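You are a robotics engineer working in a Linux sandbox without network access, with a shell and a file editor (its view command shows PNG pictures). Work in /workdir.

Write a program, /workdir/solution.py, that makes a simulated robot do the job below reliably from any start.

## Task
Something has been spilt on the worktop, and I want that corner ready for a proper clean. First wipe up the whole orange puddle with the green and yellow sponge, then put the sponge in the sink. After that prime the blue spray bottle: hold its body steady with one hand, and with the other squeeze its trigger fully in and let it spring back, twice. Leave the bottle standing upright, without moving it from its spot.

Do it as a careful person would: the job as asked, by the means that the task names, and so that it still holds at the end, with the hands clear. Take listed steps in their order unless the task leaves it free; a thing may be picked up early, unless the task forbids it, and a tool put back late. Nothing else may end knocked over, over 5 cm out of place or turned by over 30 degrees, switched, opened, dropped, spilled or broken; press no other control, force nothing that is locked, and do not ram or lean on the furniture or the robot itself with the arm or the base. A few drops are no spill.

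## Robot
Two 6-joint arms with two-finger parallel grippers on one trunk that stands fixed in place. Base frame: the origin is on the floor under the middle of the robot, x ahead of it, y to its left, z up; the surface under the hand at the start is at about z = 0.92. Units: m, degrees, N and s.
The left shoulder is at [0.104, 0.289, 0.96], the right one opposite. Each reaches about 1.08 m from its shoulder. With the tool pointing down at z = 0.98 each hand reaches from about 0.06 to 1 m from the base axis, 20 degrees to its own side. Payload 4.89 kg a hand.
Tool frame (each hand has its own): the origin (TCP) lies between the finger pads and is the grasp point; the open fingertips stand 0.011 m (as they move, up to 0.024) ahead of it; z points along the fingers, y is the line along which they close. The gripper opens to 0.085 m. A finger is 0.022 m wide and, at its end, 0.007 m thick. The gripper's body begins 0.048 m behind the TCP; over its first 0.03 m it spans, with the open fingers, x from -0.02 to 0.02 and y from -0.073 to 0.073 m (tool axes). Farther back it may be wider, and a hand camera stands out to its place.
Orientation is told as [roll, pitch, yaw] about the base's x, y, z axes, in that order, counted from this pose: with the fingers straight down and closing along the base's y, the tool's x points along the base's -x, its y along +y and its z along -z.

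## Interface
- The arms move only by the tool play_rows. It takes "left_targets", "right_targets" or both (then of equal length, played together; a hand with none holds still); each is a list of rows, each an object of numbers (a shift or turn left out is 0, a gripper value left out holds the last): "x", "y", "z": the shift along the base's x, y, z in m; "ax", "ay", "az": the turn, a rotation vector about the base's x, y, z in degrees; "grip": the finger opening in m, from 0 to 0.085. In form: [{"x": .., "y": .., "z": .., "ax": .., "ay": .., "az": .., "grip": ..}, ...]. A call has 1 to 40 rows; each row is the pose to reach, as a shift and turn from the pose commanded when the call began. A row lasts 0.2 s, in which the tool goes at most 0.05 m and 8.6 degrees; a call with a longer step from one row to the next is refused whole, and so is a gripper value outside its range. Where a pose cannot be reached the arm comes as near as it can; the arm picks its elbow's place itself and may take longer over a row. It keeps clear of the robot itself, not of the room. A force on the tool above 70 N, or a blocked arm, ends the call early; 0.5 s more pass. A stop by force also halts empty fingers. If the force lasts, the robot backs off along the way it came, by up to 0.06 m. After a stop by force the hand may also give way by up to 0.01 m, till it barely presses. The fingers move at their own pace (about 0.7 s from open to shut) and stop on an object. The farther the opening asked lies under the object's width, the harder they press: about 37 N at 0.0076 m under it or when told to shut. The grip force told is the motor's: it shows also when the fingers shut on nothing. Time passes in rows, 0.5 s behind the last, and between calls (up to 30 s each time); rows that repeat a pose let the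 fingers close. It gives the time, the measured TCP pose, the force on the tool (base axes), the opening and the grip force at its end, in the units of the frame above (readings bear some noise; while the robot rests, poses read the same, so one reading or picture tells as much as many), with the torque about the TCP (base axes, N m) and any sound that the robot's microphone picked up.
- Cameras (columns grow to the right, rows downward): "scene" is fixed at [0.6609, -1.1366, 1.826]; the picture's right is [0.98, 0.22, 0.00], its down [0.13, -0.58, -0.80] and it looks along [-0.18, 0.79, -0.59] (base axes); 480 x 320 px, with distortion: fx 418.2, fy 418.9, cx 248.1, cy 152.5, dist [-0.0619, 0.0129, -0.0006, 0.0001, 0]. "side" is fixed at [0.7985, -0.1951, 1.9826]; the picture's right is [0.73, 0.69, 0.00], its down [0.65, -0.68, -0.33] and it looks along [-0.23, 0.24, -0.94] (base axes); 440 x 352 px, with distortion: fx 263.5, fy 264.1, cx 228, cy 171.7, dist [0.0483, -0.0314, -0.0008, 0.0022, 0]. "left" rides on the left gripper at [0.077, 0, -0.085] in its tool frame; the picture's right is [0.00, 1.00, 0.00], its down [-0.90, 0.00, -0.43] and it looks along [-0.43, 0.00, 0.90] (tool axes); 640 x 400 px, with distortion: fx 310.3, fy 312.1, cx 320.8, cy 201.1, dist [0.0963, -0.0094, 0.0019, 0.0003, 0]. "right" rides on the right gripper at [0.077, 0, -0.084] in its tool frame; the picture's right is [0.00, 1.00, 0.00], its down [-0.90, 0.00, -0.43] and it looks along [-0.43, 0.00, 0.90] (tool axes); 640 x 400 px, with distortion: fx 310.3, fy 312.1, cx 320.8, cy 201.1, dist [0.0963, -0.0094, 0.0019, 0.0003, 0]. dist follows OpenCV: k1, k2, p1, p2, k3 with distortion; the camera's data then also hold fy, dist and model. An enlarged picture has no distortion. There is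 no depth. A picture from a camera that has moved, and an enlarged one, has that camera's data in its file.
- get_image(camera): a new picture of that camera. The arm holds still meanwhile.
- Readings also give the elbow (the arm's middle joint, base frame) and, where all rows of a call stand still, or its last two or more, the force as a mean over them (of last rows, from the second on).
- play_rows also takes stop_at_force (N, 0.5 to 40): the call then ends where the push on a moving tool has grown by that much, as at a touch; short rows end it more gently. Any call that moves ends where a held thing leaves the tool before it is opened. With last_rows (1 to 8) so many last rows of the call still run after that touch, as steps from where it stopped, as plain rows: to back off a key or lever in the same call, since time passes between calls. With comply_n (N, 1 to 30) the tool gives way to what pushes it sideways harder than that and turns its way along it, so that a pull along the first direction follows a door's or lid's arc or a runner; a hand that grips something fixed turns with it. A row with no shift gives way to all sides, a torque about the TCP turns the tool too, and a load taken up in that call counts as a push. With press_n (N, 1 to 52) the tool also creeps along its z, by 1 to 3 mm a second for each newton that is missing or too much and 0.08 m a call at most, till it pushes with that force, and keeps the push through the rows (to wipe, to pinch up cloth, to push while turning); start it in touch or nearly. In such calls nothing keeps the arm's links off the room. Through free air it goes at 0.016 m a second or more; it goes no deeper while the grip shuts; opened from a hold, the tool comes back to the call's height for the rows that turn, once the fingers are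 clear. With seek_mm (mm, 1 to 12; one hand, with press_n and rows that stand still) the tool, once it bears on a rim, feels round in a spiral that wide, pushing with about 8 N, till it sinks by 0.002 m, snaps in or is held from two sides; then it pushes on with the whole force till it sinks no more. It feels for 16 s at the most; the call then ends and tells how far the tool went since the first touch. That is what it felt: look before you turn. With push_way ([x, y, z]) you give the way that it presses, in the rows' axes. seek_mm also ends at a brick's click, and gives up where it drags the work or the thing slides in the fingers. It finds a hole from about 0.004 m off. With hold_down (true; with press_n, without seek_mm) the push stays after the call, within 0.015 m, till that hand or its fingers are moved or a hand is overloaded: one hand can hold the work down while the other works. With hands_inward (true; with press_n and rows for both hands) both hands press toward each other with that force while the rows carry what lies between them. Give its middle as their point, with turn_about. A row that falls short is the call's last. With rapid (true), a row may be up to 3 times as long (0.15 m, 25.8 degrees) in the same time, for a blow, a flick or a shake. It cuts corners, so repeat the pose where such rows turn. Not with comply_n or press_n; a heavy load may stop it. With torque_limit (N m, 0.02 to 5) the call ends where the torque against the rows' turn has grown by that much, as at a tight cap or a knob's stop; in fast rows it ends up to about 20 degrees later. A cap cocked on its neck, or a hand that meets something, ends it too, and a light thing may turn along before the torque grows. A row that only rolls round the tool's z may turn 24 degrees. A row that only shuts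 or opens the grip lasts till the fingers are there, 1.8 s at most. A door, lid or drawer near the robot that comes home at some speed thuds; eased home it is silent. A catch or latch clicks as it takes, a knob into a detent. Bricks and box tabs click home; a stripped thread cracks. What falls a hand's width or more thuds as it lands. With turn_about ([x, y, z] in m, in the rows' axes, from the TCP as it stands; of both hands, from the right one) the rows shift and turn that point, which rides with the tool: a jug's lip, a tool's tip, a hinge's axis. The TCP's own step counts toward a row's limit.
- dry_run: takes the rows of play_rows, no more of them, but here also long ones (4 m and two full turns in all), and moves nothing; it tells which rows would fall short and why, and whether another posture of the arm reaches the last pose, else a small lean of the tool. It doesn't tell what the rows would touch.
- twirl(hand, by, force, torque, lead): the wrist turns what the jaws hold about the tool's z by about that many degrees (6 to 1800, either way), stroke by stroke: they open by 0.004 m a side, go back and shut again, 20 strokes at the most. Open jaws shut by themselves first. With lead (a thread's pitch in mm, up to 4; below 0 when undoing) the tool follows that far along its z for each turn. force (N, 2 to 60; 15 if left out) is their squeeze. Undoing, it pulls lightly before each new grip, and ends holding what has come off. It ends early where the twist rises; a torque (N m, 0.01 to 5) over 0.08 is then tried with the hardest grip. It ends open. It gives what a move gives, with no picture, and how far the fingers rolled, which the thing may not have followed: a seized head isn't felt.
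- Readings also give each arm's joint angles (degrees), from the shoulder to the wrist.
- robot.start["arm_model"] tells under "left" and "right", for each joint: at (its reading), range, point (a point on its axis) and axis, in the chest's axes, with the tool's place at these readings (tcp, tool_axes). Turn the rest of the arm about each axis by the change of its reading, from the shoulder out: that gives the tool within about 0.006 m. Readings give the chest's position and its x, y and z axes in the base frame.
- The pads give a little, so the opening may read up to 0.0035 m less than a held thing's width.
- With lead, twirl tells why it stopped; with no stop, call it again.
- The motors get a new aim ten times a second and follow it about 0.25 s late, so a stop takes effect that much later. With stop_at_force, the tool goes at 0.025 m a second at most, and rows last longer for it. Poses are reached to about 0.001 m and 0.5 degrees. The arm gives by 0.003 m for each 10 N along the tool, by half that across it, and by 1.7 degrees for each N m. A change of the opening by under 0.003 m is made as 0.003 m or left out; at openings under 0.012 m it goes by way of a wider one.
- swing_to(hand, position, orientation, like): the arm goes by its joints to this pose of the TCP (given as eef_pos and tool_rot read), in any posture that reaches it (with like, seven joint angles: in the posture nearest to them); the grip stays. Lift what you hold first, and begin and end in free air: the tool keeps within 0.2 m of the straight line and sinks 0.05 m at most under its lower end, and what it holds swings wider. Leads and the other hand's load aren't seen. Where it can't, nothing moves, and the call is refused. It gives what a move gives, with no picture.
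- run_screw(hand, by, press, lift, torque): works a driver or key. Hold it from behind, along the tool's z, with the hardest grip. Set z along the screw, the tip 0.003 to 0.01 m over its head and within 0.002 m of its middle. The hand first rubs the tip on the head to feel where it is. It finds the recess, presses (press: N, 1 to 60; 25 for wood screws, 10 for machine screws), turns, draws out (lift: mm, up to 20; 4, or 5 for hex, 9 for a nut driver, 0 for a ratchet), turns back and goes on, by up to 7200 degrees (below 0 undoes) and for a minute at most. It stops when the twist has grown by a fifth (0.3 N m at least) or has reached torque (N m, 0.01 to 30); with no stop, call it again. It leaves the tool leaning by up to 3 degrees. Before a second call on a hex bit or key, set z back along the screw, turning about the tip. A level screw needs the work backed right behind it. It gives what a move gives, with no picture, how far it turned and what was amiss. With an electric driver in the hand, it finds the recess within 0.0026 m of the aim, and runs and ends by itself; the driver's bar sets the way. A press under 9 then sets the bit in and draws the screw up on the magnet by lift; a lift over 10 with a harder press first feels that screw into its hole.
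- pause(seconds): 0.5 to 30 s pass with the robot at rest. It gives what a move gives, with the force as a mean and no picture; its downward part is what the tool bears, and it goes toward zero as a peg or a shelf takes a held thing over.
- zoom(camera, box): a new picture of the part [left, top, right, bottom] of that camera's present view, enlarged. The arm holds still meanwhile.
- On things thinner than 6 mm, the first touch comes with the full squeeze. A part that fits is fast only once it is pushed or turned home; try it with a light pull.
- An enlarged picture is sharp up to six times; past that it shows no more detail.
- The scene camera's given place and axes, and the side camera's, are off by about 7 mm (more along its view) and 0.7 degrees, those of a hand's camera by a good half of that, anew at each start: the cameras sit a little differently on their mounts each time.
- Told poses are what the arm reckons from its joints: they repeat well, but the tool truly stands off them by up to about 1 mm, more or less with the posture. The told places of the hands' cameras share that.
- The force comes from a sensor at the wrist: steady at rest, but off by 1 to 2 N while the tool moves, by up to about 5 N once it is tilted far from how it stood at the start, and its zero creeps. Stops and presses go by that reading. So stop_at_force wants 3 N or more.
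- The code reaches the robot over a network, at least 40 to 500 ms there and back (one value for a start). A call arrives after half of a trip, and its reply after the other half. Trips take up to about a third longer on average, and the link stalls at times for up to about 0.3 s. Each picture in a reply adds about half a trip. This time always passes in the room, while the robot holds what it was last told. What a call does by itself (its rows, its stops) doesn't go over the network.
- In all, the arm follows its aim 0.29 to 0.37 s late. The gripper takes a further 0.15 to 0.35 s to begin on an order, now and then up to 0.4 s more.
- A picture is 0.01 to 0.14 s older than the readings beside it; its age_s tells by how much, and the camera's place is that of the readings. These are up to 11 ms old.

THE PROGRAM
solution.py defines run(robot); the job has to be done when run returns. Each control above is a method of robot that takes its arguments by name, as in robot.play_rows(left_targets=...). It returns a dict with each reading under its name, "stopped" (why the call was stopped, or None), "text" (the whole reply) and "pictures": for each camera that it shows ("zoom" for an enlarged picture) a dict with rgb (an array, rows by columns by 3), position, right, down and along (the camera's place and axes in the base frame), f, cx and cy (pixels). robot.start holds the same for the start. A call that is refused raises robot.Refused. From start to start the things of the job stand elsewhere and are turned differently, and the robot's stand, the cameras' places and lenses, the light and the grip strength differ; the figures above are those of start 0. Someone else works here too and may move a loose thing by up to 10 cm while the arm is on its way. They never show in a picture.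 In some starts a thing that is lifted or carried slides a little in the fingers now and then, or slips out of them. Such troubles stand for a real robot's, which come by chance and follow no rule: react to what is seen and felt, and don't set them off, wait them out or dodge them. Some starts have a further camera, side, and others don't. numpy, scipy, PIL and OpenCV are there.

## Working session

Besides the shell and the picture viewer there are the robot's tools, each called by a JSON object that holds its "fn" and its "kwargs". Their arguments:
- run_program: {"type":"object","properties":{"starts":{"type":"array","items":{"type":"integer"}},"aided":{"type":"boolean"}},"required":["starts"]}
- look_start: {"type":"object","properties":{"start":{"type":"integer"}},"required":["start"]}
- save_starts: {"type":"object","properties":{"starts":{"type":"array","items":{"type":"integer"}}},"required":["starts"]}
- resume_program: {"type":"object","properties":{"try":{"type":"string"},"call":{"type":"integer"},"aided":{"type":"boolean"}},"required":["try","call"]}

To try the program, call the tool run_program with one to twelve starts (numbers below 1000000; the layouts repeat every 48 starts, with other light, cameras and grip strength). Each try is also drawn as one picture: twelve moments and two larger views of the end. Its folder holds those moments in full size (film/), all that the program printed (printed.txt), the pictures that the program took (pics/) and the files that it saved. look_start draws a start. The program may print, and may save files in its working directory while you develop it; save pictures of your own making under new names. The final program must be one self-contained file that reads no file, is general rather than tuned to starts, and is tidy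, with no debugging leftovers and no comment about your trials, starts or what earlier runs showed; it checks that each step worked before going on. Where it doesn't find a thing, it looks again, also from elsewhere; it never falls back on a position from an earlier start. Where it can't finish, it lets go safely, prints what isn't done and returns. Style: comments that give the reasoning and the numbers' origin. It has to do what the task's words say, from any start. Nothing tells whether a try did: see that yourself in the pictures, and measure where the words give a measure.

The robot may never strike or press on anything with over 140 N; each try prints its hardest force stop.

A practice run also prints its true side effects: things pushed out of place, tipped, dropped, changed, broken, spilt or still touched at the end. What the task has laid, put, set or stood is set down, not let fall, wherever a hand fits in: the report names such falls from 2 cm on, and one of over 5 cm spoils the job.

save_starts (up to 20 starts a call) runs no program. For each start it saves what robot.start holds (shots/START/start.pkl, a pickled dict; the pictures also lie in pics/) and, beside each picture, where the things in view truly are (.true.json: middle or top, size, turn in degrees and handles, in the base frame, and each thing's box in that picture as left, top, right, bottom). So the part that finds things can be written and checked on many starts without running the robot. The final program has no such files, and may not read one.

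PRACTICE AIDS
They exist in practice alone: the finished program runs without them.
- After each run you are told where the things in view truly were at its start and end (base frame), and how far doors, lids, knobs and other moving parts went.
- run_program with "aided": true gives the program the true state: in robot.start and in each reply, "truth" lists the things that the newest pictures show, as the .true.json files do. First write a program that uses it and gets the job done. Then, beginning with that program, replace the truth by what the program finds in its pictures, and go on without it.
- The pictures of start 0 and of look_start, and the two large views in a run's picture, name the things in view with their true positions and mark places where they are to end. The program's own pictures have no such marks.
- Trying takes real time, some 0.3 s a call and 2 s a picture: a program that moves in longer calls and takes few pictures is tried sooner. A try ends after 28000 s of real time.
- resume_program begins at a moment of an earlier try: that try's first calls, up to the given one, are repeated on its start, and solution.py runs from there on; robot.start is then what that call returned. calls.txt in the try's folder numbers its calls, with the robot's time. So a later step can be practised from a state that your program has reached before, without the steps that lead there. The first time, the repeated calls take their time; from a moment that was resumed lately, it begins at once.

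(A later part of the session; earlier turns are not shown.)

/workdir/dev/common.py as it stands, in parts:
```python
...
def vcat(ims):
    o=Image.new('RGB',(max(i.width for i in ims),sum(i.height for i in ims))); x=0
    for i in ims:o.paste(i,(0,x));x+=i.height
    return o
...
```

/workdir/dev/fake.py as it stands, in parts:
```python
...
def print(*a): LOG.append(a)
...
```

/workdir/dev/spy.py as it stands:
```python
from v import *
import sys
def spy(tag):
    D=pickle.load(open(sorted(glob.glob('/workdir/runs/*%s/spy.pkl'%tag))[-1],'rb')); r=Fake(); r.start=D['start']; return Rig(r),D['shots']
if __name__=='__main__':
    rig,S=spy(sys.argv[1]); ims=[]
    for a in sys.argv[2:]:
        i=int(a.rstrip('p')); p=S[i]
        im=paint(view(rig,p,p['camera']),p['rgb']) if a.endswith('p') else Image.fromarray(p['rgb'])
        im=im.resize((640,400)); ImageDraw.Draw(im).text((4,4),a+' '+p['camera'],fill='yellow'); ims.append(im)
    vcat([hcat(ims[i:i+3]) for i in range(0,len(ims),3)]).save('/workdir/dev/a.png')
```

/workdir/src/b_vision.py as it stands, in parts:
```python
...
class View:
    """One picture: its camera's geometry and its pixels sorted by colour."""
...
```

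{"fn": "run_program", "kwargs": {"starts": [57,58,59,60,61,63,64,65,66,67,68,69], "aided": true}}

```text
start 57: the program ran to its end; ended at 181 s after 88 calls; force stops 0; side effects: none; picture: runs/013_start57/film.png
truly, at the start (base frame, m): sponge middle [0.446, 0.088, 0.936]; sink top [0.564, -0.253, 0.736], turned -90.0 degrees; glass cleaner spray middle [0.455, 0.23, 1.055], turned 53.0 degrees; glass cleaner spray trigger middle [0.432, 0.201, 1.145], turned to -0.0 degrees (shut 0.0, open 20.0); deodorant can button middle [0.794, 0.622, 1.134], slid to -0.0 (shut 0.0, open 0.003); cotton bud box lid middle [0.718, 0.688, 0.981], turned to -0.0 degrees (shut 0.0, open 110.0); deodorant can middle [0.794, 0.622, 1.025], turned -40.0 degrees; cotton bud box middle [0.718, 0.688, 0.948], turned -86.0 degrees; air freshener can button middle [0.845, 0.619, 1.034], slid to -0.0 (shut 0.0, open 0.003); wire basket middle [0.765, 0.678, 0.943], turned -90.0 degrees; air freshener can middle [0.845, 0.619, 0.975], turned -40.0 degrees; china duck middle [0.77, 0.061, 0.985], turned -50.0 degrees
truly, at the end (base frame, m): sponge middle [0.562, -0.328, 0.752]; sink top [0.564, -0.253, 0.736], turned -90.0 degrees; glass cleaner spray middle [0.456, 0.228, 1.055], turned 53.0 degrees; glass cleaner spray trigger middle [0.434, 0.198, 1.145], turned to -0.0 degrees (shut 0.0, open 20.0); tap spout middle [0.791, -0.296, 1.143], turned to 0.0 degrees (shut 0.0, open -70.0)
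truly, parts that move: glass cleaner spray trigger turns from 0 (shut) to 20 (open) degrees: -0 at the start, -0 to 20 on the way, -0 at the end; deodorant can button slides from 0 (shut) to 3 (open) mm: -0 at the start, -0 to -0 on the way, -0 at the end; cotton bud box lid turns from 0 (shut) to 110 (open) degrees: -0 at the start, -0 to -0 on the way, -0 at the end; air freshener can button slides from 0 (shut) to 3 (open) mm: -0 at the start, -0 to -0 on the way, -0 at the end; tap spout turns from 0 (shut) to -70 (open) degrees: 0 at the start, 0 to 0 on the way, 0 at the end; hand soap bottle pump slides from 0 (shut) to 13 (open) mm: -0 at the start, -0 to -0 on the way, -0 at the end; tap lever turns from 0 (shut) to 28 (open) degrees: -0 at the start, -0 to -0 on the way, -0 at the end
All done.

start 58: the program ran to its end; ended at 182 s after 87 calls; force stops 0; side effects: none; picture: runs/013_start58/film.png
truly, at the start (base frame, m): sponge middle [0.472, 0.186, 0.936]; sink top [0.664, -0.203, 0.736], turned -90.0 degrees; glass cleaner spray middle [0.592, 0.244, 1.055], turned -101.0 degrees; glass cleaner spray trigger middle [0.598, 0.28, 1.145], turned to -0.0 degrees (shut 0.0, open 20.0); cotton bud box lid middle [0.818, 0.738, 0.981], turned to -0.0 degrees (shut 0.0, open 110.0)
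truly, at the end (base frame, m): sponge middle [0.662, -0.16, 0.752]; sink top [0.664, -0.203, 0.736], turned -90.0 degrees; glass cleaner spray middle [0.593, 0.245, 1.055], turned -100.0 degrees; glass cleaner spray trigger middle [0.6, 0.281, 1.145], turned to -0.0 degrees (shut 0.0, open 20.0); tap spout middle [0.891, -0.246, 1.143], turned to 0.0 degrees (shut 0.0, open -70.0)
truly, parts that move: glass cleaner spray trigger turns from 0 (shut) to 20 (open) degrees: -0 at the start, -0 to 20 on the way, -0 at the end; cotton bud box lid turns from 0 (shut) to 110 (open) degrees: -0 at the start, -0 to -0 on the way, -0 at the end; tap spout turns from 0 (shut) to -70 (open) degrees: 0 at the start, 0 to 0 on the way, 0 at the end; corner cupboard door turns from 0 (shut) to 88 (open) degrees: 0 at the start, 0 to 0 on the way, 0 at the end; deodorant can button slides from 0 (shut) to 3 (open) mm: -0 at the start, -0 to -0 on the way, -0 at the end; air freshener can button slides from 0 (shut) to 3 (open) mm: -0 at the start, -0 to -0 on the way, -0 at the end; tap lever turns from 0 (shut) to 28 (open) degrees: -0 at the start, -0 to -0 on the way, -0 at the end; hand soap bottle pump slides from 0 (shut) to 13 (open) mm: -0 at the start, -0 to -0 on the way, -0 at the end
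All done.

start 59: the program ran to its end; ended at 168 s after 87 calls; force stops 0; side effects: none; picture: runs/013_start59/film.png
truly, at the start (base frame, m): sponge middle [0.48, 0.355, 0.936]; sink top [0.664, -0.153, 0.736], turned -90.0 degrees; glass cleaner spray middle [0.59, 0.159, 1.055], turned 21.0 degrees; glass cleaner spray trigger middle [0.555, 0.146, 1.145], turned to -0.0 degrees (shut 0.0, open 20.0)
truly, at the end (base frame, m): sponge middle [0.583, -0.275, 0.752]; sink top [0.664, -0.153, 0.736], turned -90.0 degrees; glass cleaner spray middle [0.589, 0.159, 1.055], turned 20.0 degrees; glass cleaner spray trigger middle [0.555, 0.146, 1.145], turned to -0.0 degrees (shut 0.0, open 20.0); tap spout middle [0.891, -0.196, 1.143], turned to 0.0 degrees (shut 0.0, open -70.0)
truly, parts that move: glass cleaner spray trigger turns from 0 (shut) to 20 (open) degrees: -0 at the start, -0 to 20 on the way, -0 at the end; tap spout turns from 0 (shut) to -70 (open) degrees: 0 at the start, 0 to 0 on the way, 0 at the end; cotton bud box lid turns from 0 (shut) to 110 (open) degrees: -0 at the start, -0 to -0 on the way, -0 at the end; deodorant can button slides from 0 (shut) to 3 (open) mm: -0 at the start, -0 to -0 on the way, -0 at the end; air freshener can button slides from 0 (shut) to 3 (open) mm: -0 at the start, -0 to -0 on the way, -0 at the end; hand soap bottle pump slides from 0 (shut) to 13 (open) mm: -0 at the start, -0 to -0 on the way, -0 at the end; tap lever turns from 0 (shut) to 28 (open) degrees: -0 at the start, -0 to -0 on the way, -0 at the end; soap drawer slides from 0 (shut) to 150 (open) mm: 0 at the start, 0 to 0 on the way, 0 at the end
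All done.

start 60: the program ran to its end; ended at 192 s after 88 calls; force stops 0; side effects: none; picture: runs/013_start60/film.png
truly, at the start (base frame, m): sponge middle [0.548, 0.067, 0.936]; sink top [0.614, -0.252, 0.736], turned -90.0 degrees; glass cleaner spray middle [0.459, 0.24, 1.055], turned -133.0 degrees; glass cleaner spray trigger middle [0.483, 0.267, 1.145], turned to -0.0 degrees (shut 0.0, open 20.0)
truly, at the end (base frame, m): sponge middle [0.656, -0.133, 0.752]; sink top [0.614, -0.252, 0.736], turned -90.0 degrees; glass cleaner spray middle [0.459, 0.241, 1.055], turned -133.0 degrees; glass cleaner spray trigger middle [0.484, 0.268, 1.145], turned to -0.0 degrees (shut 0.0, open 20.0); tap spout middle [0.841, -0.296, 1.143], turned to 0.0 degrees (shut 0.0, open -70.0)
truly, parts that move: glass cleaner spray trigger turns from 0 (shut) to 20 (open) degrees: -0 at the start, -0 to 20 on the way, -0 at the end; tap spout turns from 0 (shut) to -70 (open) degrees: 0 at the start, 0 to 0 on the way, 0 at the end; hand soap bottle pump slides from 0 (shut) to 13 (open) mm: -0 at the start, -0 to -0 on the way, -0 at the end; tap lever turns from 0 (shut) to 28 (open) degrees: -0 at the start, -0 to -0 on the way, -0 at the end; cotton bud box lid turns from 0 (shut) to 110 (open) degrees: -0 at the start, -0 to -0 on the way, -0 at the end; deodorant can button slides from 0 (shut) to 3 (open) mm: -0 at the start, -0 to -0 on the way, -0 at the end; air freshener can button slides from 0 (shut) to 3 (open) mm: -0 at the start, -0 to -0 on the way, -0 at the end
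All done.

start 61: the program ran to its end; ended at 176 s after 87 calls; force stops 0; side effects: none; picture: runs/013_start61/film.png
truly, at the start (base frame, m): sponge middle [0.439, 0.322, 0.936]; sink top [0.614, -0.152, 0.736], turned -90.0 degrees; glass cleaner spray middle [0.426, 0.151, 1.055], turned -161.0 degrees; glass cleaner spray trigger middle [0.461, 0.163, 1.145], turned to -0.0 degrees (shut 0.0, open 20.0)
truly, at the end (base frame, m): sponge middle [0.569, -0.233, 0.752]; sink top [0.614, -0.152, 0.736], turned -90.0 degrees; glass cleaner spray middle [0.428, 0.152, 1.055], turned -160.0 degrees; glass cleaner spray trigger middle [0.462, 0.164, 1.145], turned to -0.0 degrees (shut 0.0, open 20.0); tap spout middle [0.841, -0.196, 1.143], turned to 0.0 degrees (shut 0.0, open -70.0)
truly, parts that move: glass cleaner spray trigger turns from 0 (shut) to 20 (open) degrees: -0 at the start, -0 to 20 on the way, -0 at the end; tap spout turns from 0 (shut) to -70 (open) degrees: 0 at the start, 0 to 0 on the way, 0 at the end; cotton bud box lid turns from 0 (shut) to 110 (open) degrees: -0 at the start, -0 to -0 on the way, -0 at the end; deodorant can button slides from 0 (shut) to 3 (open) mm: -0 at the start, -0 to -0 on the way, -0 at the end; hand soap bottle pump slides from 0 (shut) to 13 (open) mm: -0 at the start, -0 to -0 on the way, -0 at the end; tap lever turns from 0 (shut) to 28 (open) degrees: -0 at the start, -0 to -0 on the way, -0 at the end
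All done.

start 63: the program ran to its end; ended at 167 s after 87 calls; force stops 0; side effects: none; picture: runs/013_start63/film.png
truly, at the start (base frame, m): sponge middle [0.411, 0.158, 0.936]; sink top [0.664, -0.153, 0.736], turned -90.0 degrees; glass cleaner spray middle [0.753, 0.328, 1.055], turned -12.0 degrees; glass cleaner spray trigger middle [0.717, 0.336, 1.145], turned to -0.0 degrees (shut 0.0, open 20.0)
truly, at the end (base frame, m): sponge middle [0.656, -0.032, 0.752]; sink top [0.664, -0.153, 0.736], turned -90.0 degrees; glass cleaner spray middle [0.752, 0.328, 1.055], turned -12.0 degrees; glass cleaner spray trigger middle [0.716, 0.336, 1.145], turned to -0.0 degrees (shut 0.0, open 20.0); tap spout middle [0.891, -0.196, 1.143], turned to 0.0 degrees (shut 0.0, open -70.0)
truly, parts that move: glass cleaner spray trigger turns from 0 (shut) to 20 (open) degrees: -0 at the start, -0 to 20 on the way, -0 at the end; tap spout turns from 0 (shut) to -70 (open) degrees: 0 at the start, 0 to 0 on the way, 0 at the end; cotton bud box lid turns from 0 (shut) to 110 (open) degrees: -0 at the start, -0 to -0 on the way, -0 at the end; deodorant can button slides from 0 (shut) to 3 (open) mm: -0 at the start, -0 to -0 on the way, -0 at the end; corner cupboard door turns from 0 (shut) to 88 (open) degrees: 0 at the start, 0 to 0 on the way, 0 at the end; hand soap bottle pump slides from 0 (shut) to 13 (open) mm: -0 at the start, -0 to -0 on the way, -0 at the end; tap lever turns from 0 (shut) to 28 (open) degrees: -0 at the start, -0 to -0 on the way, -0 at the end
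All done.

start 64: the program ran to its end; ended at 203 s after 87 calls; force stops 0; side effects: none; picture: runs/013_start64/film.png
truly, at the start (base frame, m): sponge middle [0.403, 0.087, 0.936]; sink top [0.564, -0.253, 0.736], turned -90.0 degrees; glass cleaner spray middle [0.651, 0.37, 1.055], turned 178.0 degrees; glass cleaner spray trigger middle [0.687, 0.369, 1.145], turned to -0.0 degrees (shut 0.0, open 20.0)
truly, at the end (base frame, m): sponge middle [0.564, -0.132, 0.752]; sink top [0.564, -0.253, 0.736], turned -90.0 degrees; glass cleaner spray middle [0.651, 0.37, 1.055], turned 179.0 degrees; glass cleaner spray trigger middle [0.688, 0.369, 1.145], turned to -0.0 degrees (shut 0.0, open 20.0); tap spout middle [0.791, -0.296, 1.143], turned to 0.0 degrees (shut 0.0, open -70.0)
truly, parts that move: glass cleaner spray trigger turns from 0 (shut) to 20 (open) degrees: -0 at the start, -0 to 20 on the way, -0 at the end; tap spout turns from 0 (shut) to -70 (open) degrees: 0 at the start, 0 to 0 on the way, 0 at the end; cotton bud box lid turns from 0 (shut) to 110 (open) degrees: -0 at the start, -0 to -0 on the way, -0 at the end; deodorant can button slides from 0 (shut) to 3 (open) mm: -0 at the start, -0 to -0 on the way, -0 at the end; hand soap bottle pump slides from 0 (shut) to 13 (open) mm: -0 at the start, -0 to -0 on the way, -0 at the end; tap lever turns from 0 (shut) to 28 (open) degrees: -0 at the start, -0 to -0 on the way, -0 at the end; air freshener can button slides from 0 (shut) to 3 (open) mm: -0 at the start, -0 to -0 on the way, -0 at the end
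All done.

start 65: the program ran to its end; ended at 281 s after 154 calls; force stops 0; side effects: sponge was laid on the spill, not wiped over it; picture: runs/013_start65/film.png
truly, at the start (base frame, m): sponge middle [0.446, 0.185, 0.936]; sink top [0.664, -0.252, 0.736], turned -90.0 degrees; glass cleaner spray middle [0.487, 0.054, 1.055], turned -166.0 degrees; glass cleaner spray trigger middle [0.523, 0.063, 1.145], turned to -0.0 degrees (shut 0.0, open 20.0)
truly, at the end (base frame, m): sponge middle [0.446, 0.185, 0.936]; sink top [0.664, -0.252, 0.736], turned -90.0 degrees; glass cleaner spray middle [0.487, 0.054, 1.055], turned -166.0 degrees; glass cleaner spray trigger middle [0.523, 0.063, 1.145], turned to -0.0 degrees (shut 0.0, open 20.0); tap spout middle [0.891, -0.296, 1.143], turned to 0.0 degrees (shut 0.0, open -70.0); china duck middle [0.87, 0.061, 0.985], turned -50.0 degrees
truly, parts that move: glass cleaner spray trigger turns from 0 (shut) to 20 (open) degrees: -0 at the start, -0 to -0 on the way, -0 at the end; tap spout turns from 0 (shut) to -70 (open) degrees: 0 at the start, 0 to 0 on the way, 0 at the end
Looking again: the sponge is not where it was.
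Looking again: the sponge is not where it was.
Looking again: the sponge is not where it was.
Looking again: the sponge is not where it was.
Looking again: the sponge is not where it was.
Looking again: the sponge is not where it was.
Looking again: the sponge is not where it was.
Looking again: the sponge is not where it was.
Stopping: too much went wrong in a row.
Not done: wipe up the whole puddle; put the sponge in the sink; prime the bottle and leave it on its spot.

start 66: the program ran to its end; ended at 185 s after 88 calls; force stops 0; side effects: none; picture: runs/013_start66/film.png
truly, at the start (base frame, m): sponge middle [0.426, 0.176, 0.936]; sink top [0.614, -0.253, 0.736], turned -90.0 degrees; glass cleaner spray middle [0.647, 0.324, 1.055], turned -41.0 degrees; glass cleaner spray trigger middle [0.62, 0.348, 1.145], turned to -0.0 degrees (shut 0.0, open 20.0); deodorant can button middle [0.844, 0.622, 1.134], slid to -0.0 (shut 0.0, open 0.003); deodorant can middle [0.844, 0.622, 1.025], turned -40.0 degrees; cotton bud box lid middle [0.768, 0.688, 0.981], turned to -0.0 degrees (shut 0.0, open 110.0); cotton bud box middle [0.768, 0.688, 0.948], turned -86.0 degrees; air freshener can button middle [0.895, 0.619, 1.034], slid to -0.0 (shut 0.0, open 0.003); wire basket middle [0.815, 0.678, 0.943], turned -90.0 degrees; air freshener can middle [0.895, 0.619, 0.975], turned -40.0 degrees
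truly, at the end (base frame, m): sponge middle [0.612, -0.134, 0.752]; sink top [0.614, -0.253, 0.736], turned -90.0 degrees; glass cleaner spray middle [0.646, 0.324, 1.055], turned -42.0 degrees; glass cleaner spray trigger middle [0.619, 0.348, 1.145], turned to -0.0 degrees (shut 0.0, open 20.0); tap spout middle [0.841, -0.296, 1.143], turned to 0.0 degrees (shut 0.0, open -70.0)
truly, parts that move: glass cleaner spray trigger turns from 0 (shut) to 20 (open) degrees: -0 at the start, -0 to 20 on the way, -0 at the end; deodorant can button slides from 0 (shut) to 3 (open) mm: -0 at the start, -0 to -0 on the way, -0 at the end; cotton bud box lid turns from 0 (shut) to 110 (open) degrees: -0 at the start, -0 to -0 on the way, -0 at the end; air freshener can button slides from 0 (shut) to 3 (open) mm: -0 at the start, -0 to -0 on the way, -0 at the end; tap spout turns from 0 (shut) to -70 (open) degrees: 0 at the start, 0 to 0 on the way, 0 at the end; corner cupboard door turns from 0 (shut) to 88 (open) degrees: 0 at the start, 0 to 0 on the way, 0 at the end; tap lever turns from 0 (shut) to 28 (open) degrees: -0 at the start, -0 to -0 on the way, -0 at the end; hand soap bottle pump slides from 0 (shut) to 13 (open) mm: -0 at the start, -0 to -0 on the way, -0 at the end
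All done.

start 67: the program ran to its end; ended at 206 s after 87 calls; force stops 0; side effects: none; picture: runs/013_start67/film.png
truly, at the start (base frame, m): sponge middle [0.462, 0.097, 0.936]; sink top [0.664, -0.203, 0.736], turned -90.0 degrees; glass cleaner spray middle [0.679, 0.38, 1.055], turned 96.0 degrees; glass cleaner spray trigger middle [0.683, 0.344, 1.145], turned to -0.0 degrees (shut 0.0, open 20.0)
truly, at the end (base frame, m): sponge middle [0.662, -0.088, 0.752]; sink top [0.664, -0.203, 0.736], turned -90.0 degrees; glass cleaner spray middle [0.68, 0.38, 1.055], turned 94.0 degrees; glass cleaner spray trigger middle [0.683, 0.343, 1.145], turned to -0.0 degrees (shut 0.0, open 20.0); tap spout middle [0.891, -0.246, 1.143], turned to 0.0 degrees (shut 0.0, open -70.0)
truly, parts that move: glass cleaner spray trigger turns from 0 (shut) to 20 (open) degrees: -0 at the start, -0 to 20 on the way, -0 at the end; tap spout turns from 0 (shut) to -70 (open) degrees: 0 at the start, 0 to 0 on the way, 0 at the end; cotton bud box lid turns from 0 (shut) to 110 (open) degrees: -0 at the start, -0 to -0 on the way, -0 at the end; deodorant can button slides from 0 (shut) to 3 (open) mm: -0 at the start, -0 to -0 on the way, -0 at the end; hand soap bottle pump slides from 0 (shut) to 13 (open) mm: -0 at the start, -0 to -0 on the way, -0 at the end; tap lever turns from 0 (shut) to 28 (open) degrees: -0 at the start, -0 to -0 on the way, -0 at the end; air freshener can button slides from 0 (shut) to 3 (open) mm: -0 at the start, -0 to -0 on the way, -0 at the end
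All done.

start 68: the program ran to its end; ended at 217 s after 88 calls; force stops 0; side effects: none; picture: runs/013_start68/film.png
truly, at the start (base frame, m): sponge middle [0.491, 0.148, 0.936]; sink top [0.564, -0.153, 0.736], turned -90.0 degrees; glass cleaner spray middle [0.657, 0.334, 1.055], turned -26.0 degrees; glass cleaner spray trigger middle [0.624, 0.35, 1.145], turned to -0.0 degrees (shut 0.0, open 20.0)
truly, at the end (base frame, m): sponge middle [0.566, -0.037, 0.752]; sink top [0.564, -0.153, 0.736], turned -90.0 degrees; glass cleaner spray middle [0.656, 0.333, 1.055], turned -25.0 degrees; glass cleaner spray trigger middle [0.623, 0.348, 1.145], turned to -0.0 degrees (shut 0.0, open 20.0); tap spout middle [0.791, -0.196, 1.143], turned to 0.0 degrees (shut 0.0, open -70.0)
truly, parts that move: glass cleaner spray trigger turns from 0 (shut) to 20 (open) degrees: -0 at the start, -0 to 20 on the way, -0 at the end; tap spout turns from 0 (shut) to -70 (open) degrees: 0 at the start, 0 to 0 on the way, 0 at the end; hand soap bottle pump slides from 0 (shut) to 13 (open) mm: -0 at the start, -0 to -0 on the way, -0 at the end; tap lever turns from 0 (shut) to 28 (open) degrees: -0 at the start, -0 to -0 on the way, -0 at the end; cotton bud box lid turns from 0 (shut) to 110 (open) degrees: -0 at the start, -0 to -0 on the way, -0 at the end; deodorant can button slides from 0 (shut) to 3 (open) mm: -0 at the start, -0 to -0 on the way, -0 at the end; air freshener can button slides from 0 (shut) to 3 (open) mm: -0 at the start, -0 to -0 on the way, -0 at the end
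All done.

start 69: the program ran to its end; ended at 273 s after 154 calls; force stops 0; side effects: sponge was laid on the spill, not wiped over it; picture: runs/013_start69/film.png
truly, at the start (base frame, m): sponge middle [0.478, 0.069, 0.936]; sink top [0.614, -0.252, 0.736], turned -90.0 degrees; glass cleaner spray middle [0.396, 0.227, 1.055], turned 47.0 degrees; glass cleaner spray trigger middle [0.371, 0.2, 1.145], turned to -0.0 degrees (shut 0.0, open 20.0); deodorant can button middle [0.844, 0.622, 1.134], slid to -0.0 (shut 0.0, open 0.003)
truly, at the end (base frame, m): sponge middle [0.478, 0.069, 0.936]; sink top [0.614, -0.252, 0.736], turned -90.0 degrees; glass cleaner spray middle [0.396, 0.227, 1.055], turned 47.0 degrees; glass cleaner spray trigger middle [0.371, 0.2, 1.145], turned to -0.0 degrees (shut 0.0, open 20.0); china duck middle [0.82, 0.061, 0.985], turned -50.0 degrees; nail brush middle [0.827, 0.052, 0.966], turned -50.0 degrees; tap spout middle [0.841, -0.296, 1.143], turned to 0.0 degrees (shut 0.0, open -70.0); hand soap bottle middle [0.898, 0.128, 0.991], turned 40.0 degrees; hand soap bottle pump middle [0.902, 0.123, 1.084], slid to -0.0 (shut 0.0, open 0.013); soap bar middle [0.873, -0.071, 0.937], turned -26.0 degrees; sink plug middle [0.494, -0.233, 0.75], turned -90.0 degrees; soap saucer middle [0.876, -0.072, 0.929], turned -90.0 degrees
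truly, parts that move: glass cleaner spray trigger turns from 0 (shut) to 20 (open) degrees: -0 at the start, -0 to -0 on the way, -0 at the end; deodorant can button slides from 0 (shut) to 3 (open) mm: -0 at the start, -0 to -0 on the way, -0 at the end; tap spout turns from 0 (shut) to -70 (open) degrees: 0 at the start, 0 to 0 on the way, 0 at the end; hand soap bottle pump slides from 0 (shut) to 13 (open) mm: -0 at the start, -0 to -0 on the way, -0 at the end
Looking again: the sponge is not where it was.
Looking again: the sponge is not where it was.
Looking again: the sponge is not where it was.
Looking again: the sponge is not where it was.
Looking again: the sponge is not where it was.
Looking again: the sponge is not where it was.
Looking again: the sponge is not where it was.
Looking again: the sponge is not where it was.
Stopping: too much went wrong in a row.
Not done: wipe up the whole puddle; put the sponge in the sink; prime the bottle and leave it on its spot.
```

```bash
cd /workdir; for s in 65 69; do sed -n 10,42p runs/013_start$s/log.txt | cut -c1-170; done; cd dev; python3 spy.py 013_start65 5 7 8 5p 7p 8p; cp a.png b.png; python3 spy.py 013_start69 5 7 8 5p 7p 8p; python3 -c "
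from common import *
vcat([Image.open('b.png'),Image.open('a.png')]).resize((1440,1200)).save('a.png')"
```

```text
        find_sink [0.664, -0.248]
  13.6 travel<survey<work right [0.5242, -0.3479, 1.3202] [0.6, -45.9, 79.7] F [0.4, 0.8, 0.8] gap 0.0851 0.0 
  16.5 travel<survey<work left [0.5148, 0.1117, 1.3603] [-0.1, 8.0, 0.1] F [-0.1, 1.3, -0.8] gap 0.0851 0.0 
    pic 1 left look<survey<work
  20.6 travel<survey<work left [0.5135, 0.4128, 1.3604] [-0.1, 8.1, 0.1] F [-0.4, 0.0, -0.1] gap 0.0851 0.1 
    pic 2 left look<survey<work
    pic 3 right look<survey<work
        follow_bottle [0.482, 0.05, 374.0]
        find_bottle [0.482, 0.05, 374.0]
        follow_bottle [0.48, 0.057, 374.0]
        find_sponge ([0.447, 0.1835, 0.92], 33, [0.09, 0.06, 0.032])
        spill mm2 6436 site 13900 unseen 0
  29.5 travel<come_down_on_sponge<take left [0.4525, 0.1868, 1.0608] [0.1, -15.2, -147.3] F [0.3, 0.7, -0.6] gap 0.0851 0.1 
    pic 4 right look<watch_bottle<come_down_on_sponge
        follow_bottle [0.48, 0.0575, 378.0]
    pic 5 left look<come_down_on_sponge<take
        find_sponge ([0.4465, 0.1865, 0.92], 34, [0.09, 0.06, 0.032])
  32.3 line<come_down_on_sponge<take left [0.451, 0.1896, 0.9915] [0.3, -14.8, -146.3] F [0.3, 0.4, -0.1] gap 0.0851 0.1 
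    pic 6 right look<watch_bottle<come_down_on_sponge
        follow_bottle [0.48, 0.057, 382.0]
    pic 7 left look<come_down_on_sponge<take
        find_sponge ([0.4465, 0.1865, 0.92], 35, [0.09, 0.06, 0.032])
  35.8 line<come_down_on_sponge<take left [0.4518, 0.1896, 0.9505] [0.0, -15.3, -144.8] F [0.2, 0.3, -0.9] gap 0.0851 0.0 
    pic 8 left look<come_down_on_sponge<take
        find_sponge None
  38.1 rest<recover<persist left [0.4518, 0.1896, 0.9506] [0.0, -15.3, -144.8] F [0.1, 0.4, -0.9] gap 0.0851 0.0 
  38.1 rest<recover<persist right [0.5242, -0.3479, 1.3202] [0.6, -45.9, 79.7] F [0.8, 0.7, 1.0] gap 0.0851 0.2 
  39.9 grip<release<recover left [0.4518, 0.1896, 0.9506] [0.0, -15.3, -144.8] F [0.4, 0.5, -0.7] gap 0.0851 0.2 
  42.1 line<recover<persist left [0.4514, 0.1898, 1.04] [0.0, -15.3, -144.8] F [0.7, 0.7, -1.5] gap 0.0851 0.1 
    pic 9 right look<survey<work
    pic 10 scene look<survey<work
    pic 11 side look<survey<work
        follow_bottle [0.482, 0.055, 369.0]
        find_sink [0.614, -0.254]
  13.1 travel<survey<work right [0.4742, -0.3539, 1.3193] [0.0, -46.1, 79.9] F [0.4, -2.5, 2.2] gap 0.0852 0.1 
  16.5 travel<survey<work left [0.4645, 0.1057, 1.3605] [-0.2, 7.7, 0.2] F [-0.1, 0.2, 0.3] gap 0.0852 0.0 
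    pic 1 left look<survey<work
  20.3 travel<survey<work left [0.464, 0.4062, 1.36] [0.2, 8.2, -0.2] F [0.1, -0.3, -0.2] gap 0.0852 0.1 
    pic 2 left look<survey<work
    pic 3 right look<survey<work
        follow_bottle [0.398, 0.227, 228.0]
        find_bottle [0.398, 0.227, 228.0]
        follow_bottle [0.3965, 0.24, 232.0]
        find_sponge ([0.478, 0.0685, 0.92], 30, [0.09, 0.06, 0.032])
        spill mm2 6820 site 14448 unseen 0
  29.2 travel<come_down_on_sponge<take left [0.4882, 0.0742, 1.0607] [0.0, -27.8, -149.8] F [-0.6, 0.3, 0.9] gap 0.0852 0.0 
    pic 4 right look<watch_bottle<come_down_on_sponge
        follow_bottle [0.396, 0.2385, 229.0]
    pic 5 left look<come_down_on_sponge<take
        find_sponge ([0.4795, 0.0705, 0.92], 30, [0.09, 0.06, 0.032])
  31.7 line<come_down_on_sponge<take left [0.4899, 0.0766, 0.9911] [-0.1, -27.9, -150.3] F [-1.1, 0.4, 0.8] gap 0.0852 0.0 
    pic 6 right look<watch_bottle<come_down_on_sponge
        follow_bottle [0.3965, 0.2405, 229.0]
    pic 7 left look<come_down_on_sponge<take
        find_sponge ([0.4795, 0.07, 0.92], 28, [0.09, 0.06, 0.032])
  35.0 line<come_down_on_sponge<take left [0.4901, 0.0755, 0.9512] [0.1, -28.5, -151.5] F [-1.1, 0.7, 0.5] gap 0.0852 0.0 
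    pic 8 left look<come_down_on_sponge<take
        find_sponge None
  37.1 rest<recover<persist left [0.4901, 0.0755, 0.9513] [0.1, -28.5, -151.5] F [-0.7, 0.6, 0.5] gap 0.0852 0.0 
  37.1 rest<recover<persist right [0.4742, -0.3539, 1.3194] [0.0, -46.1, 79.9] F [0.7, -2.8, 3.1] gap 0.0852 0.0 
  38.8 grip<release<recover left [0.4901, 0.0755, 0.9513] [0.1, -28.5, -151.5] F [-0.8, 0.9, 1.0] gap 0.0852 0.1 
  41.0 line<recover<persist left [0.4901, 0.0758, 1.0403] [0.2, -28.3, -151.5] F [0.0, 0.1, 0.0] gap 0.0852 0.0 
    pic 9 right look<survey<work
    pic 10 scene look<survey<work
    pic 11 side look<survey<work
        follow_bottle [0.3955, 0.2385, 231.0]
```

View /workdir/dev/a.png

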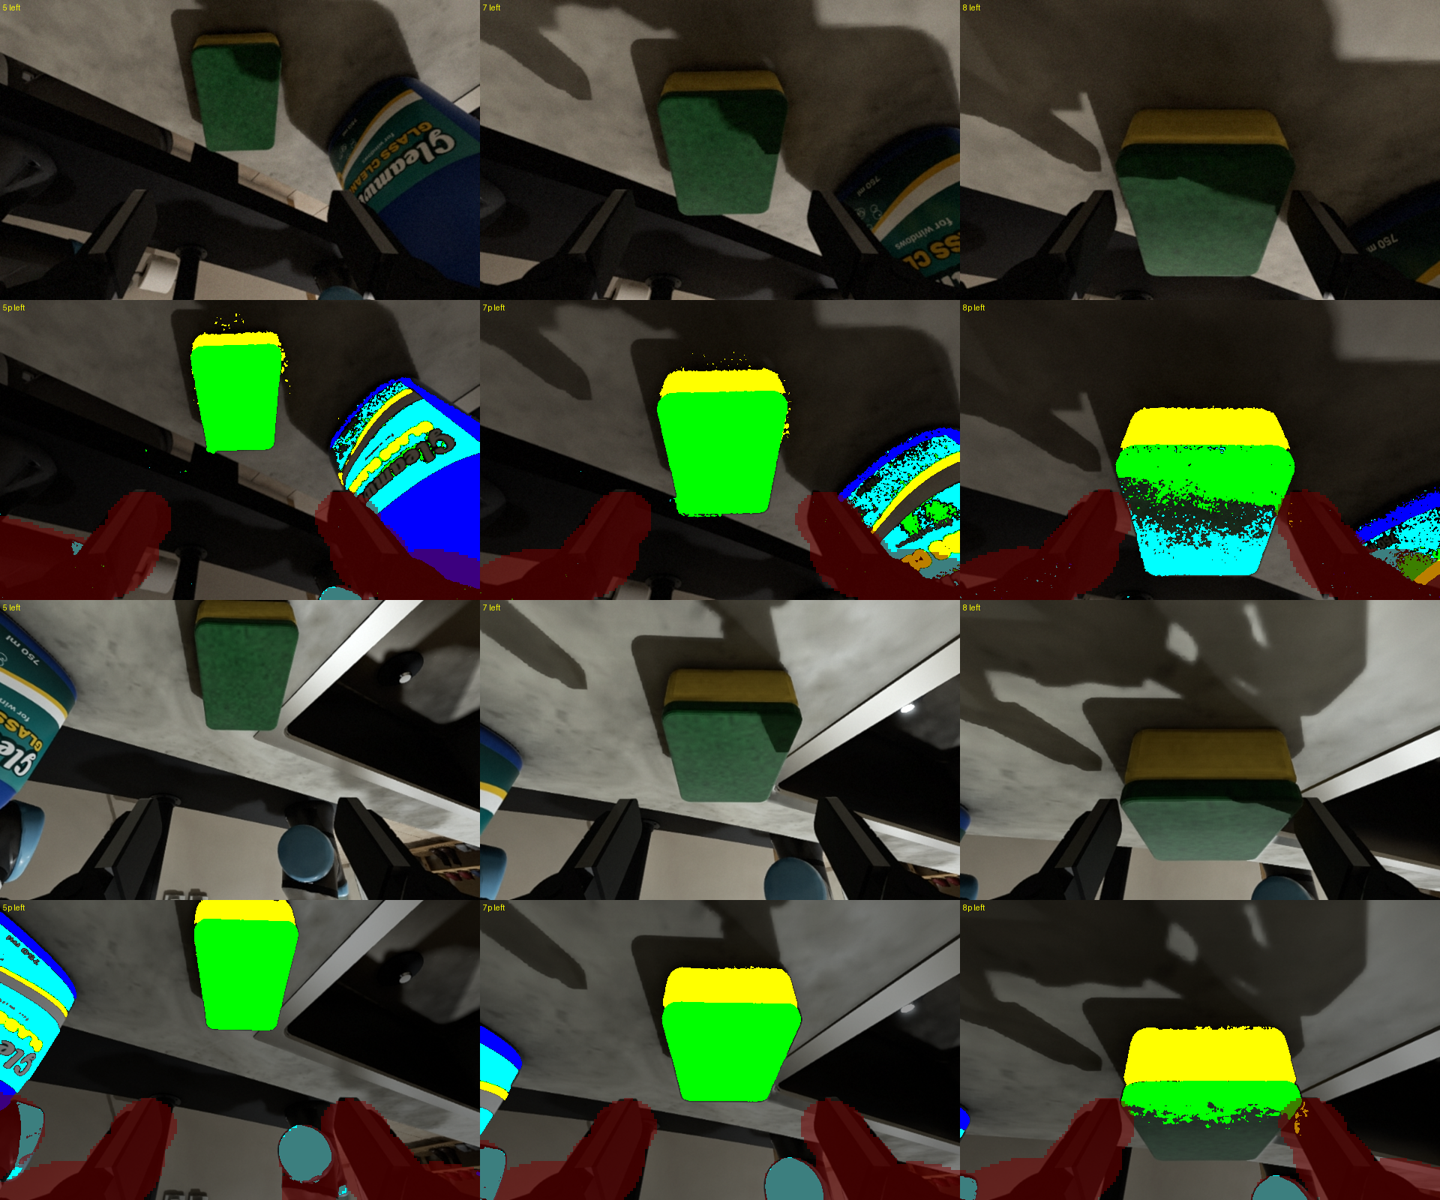

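```bash
cd /workdir/dev && cat > t13.py <<'EOF'
from spy import *
for tag,pts in (('013_start65',[(320,350),(320,300),(320,260),(100,100),(500,30),(450,370)]),('013_start69',[(330,335),(330,310),(330,280),(60,200),(400,100),(100,60),(600,30)])):
    rig,S=spy(tag); p=S[8]
    level = np.log(cv2.GaussianBlur(p["rgb"].astype(np.float32), (0, 0), 0.8) + 6); v=View(p)
    red, blue = level[..., 0] - level[..., 1], level[..., 2] - level[..., 1]
    grey = (abs(red) < 0.3) & (abs(blue) < 0.35) & (v.light >= np.median(v.light)); blue=blue-np.median(blue[grey])
    for x,y in pts: print(tag,(x,y),p['rgb'][y,x],v.red[y-4:y+4,x-4:x+4].mean().round(2),v.red[y-4:y+4,x-4:x+4].std().round(2),blue[y-4:y+4,x-4:x+4].mean().round(2))
EOF
python3 t13.py; cd ..; grep -h "find_sponge None" -c runs/01[23]*/log.txt | tr '\n' ' '; grep -h "follow_bottle None" -c runs/01[23]*/log.txt | tr '\n' ' '; grep -h -E "^pump|^released" runs/013*/log.txt | tr '\n' ';'
```

```text
013_start65 (320, 350) [64 84 63] -0.41 0.02 -0.05
013_start65 (320, 300) [41 67 44] -0.52 0.02 -0.12
013_start65 (320, 260) [33 62 34] -0.65 0.02 -0.24
013_start65 (100, 100) [63 54 44] -0.0 0.01 -0.01
013_start65 (500, 30) [92 80 71] -0.03 0.01 0.09
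013_start65 (450, 370) [168 162 150] -0.08 0.0 0.16
013_start69 (330, 335) [ 82 107  88] -0.24 0.0 -0.08
013_start69 (330, 310) [71 95 76] -0.27 0.01 -0.11
013_start69 (330, 280) [60 86 67] -0.34 0.02 -0.16
013_start69 (60, 200) [137 138 125] -0.0 0.0 0.0
013_start69 (400, 100) [62 59 49] 0.04 0.01 -0.09
013_start69 (100, 60) [50 46 37] 0.06 0.01 -0.13
013_start69 (600, 30) [163 163 155] -0.0 0.0 0.04
0 0 0 0 0 0 0 0 0 0 0 0 0 0 0 8 0 0 0 8 0 0 0 0 0 0 0 0 0 0 0 0 0 0 0 0 0 0 0 0 pump 0.05 21.9 22 True 0.056 22.1;released 4;pump 0.0503 22.2 22 True 0.056 21.9;released 4;pump 0.0511 37.4 20 True 0.0572 37.6;released 6;pump 0.0511 38.2 20 True 0.0572 37.8;released 6;pump 0.0512 22.8 20 True 0.056 23.3;released 6;pump 0.0508 22.2 20 True 0.056 23.0;released 4;pump 0.0508 33.2 20 True 0.0561 36.0;released 2;pump 0.0508 33.2 20 True 0.0561 35.6;released 2;pump 0.0507 33.2 None True 0.0561 32.6;released 4;pump 0.0507 33.0 None True 0.0561 32.7;released 6;pump 0.0517 20.7 18 True 0.0559 20.0;released 0;pump 0.0512 20.9 18 True 0.0559 20.9;released 0;pump 0.0533 33.3 18 True 0.0559 37.7;released 0;pump 0.0529 32.8 18 True 0.0559 37.7;released 0;pump 0.0525 25.1 20 True 0.056 24.4;released 2;pump 0.0515 24.7 20 True 0.056 24.1;released 2;pump 0.0522 24.7 20 True 0.0559 25.8;released 4;pump 0.0522 25.2 20 True 0.0559 24.8;released 4;pump 0.0511 39.0 20 True 0.0565 38.7;released 4;pump 0.0511 38.8 20 True 0.0562 38.8;released 4;
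```

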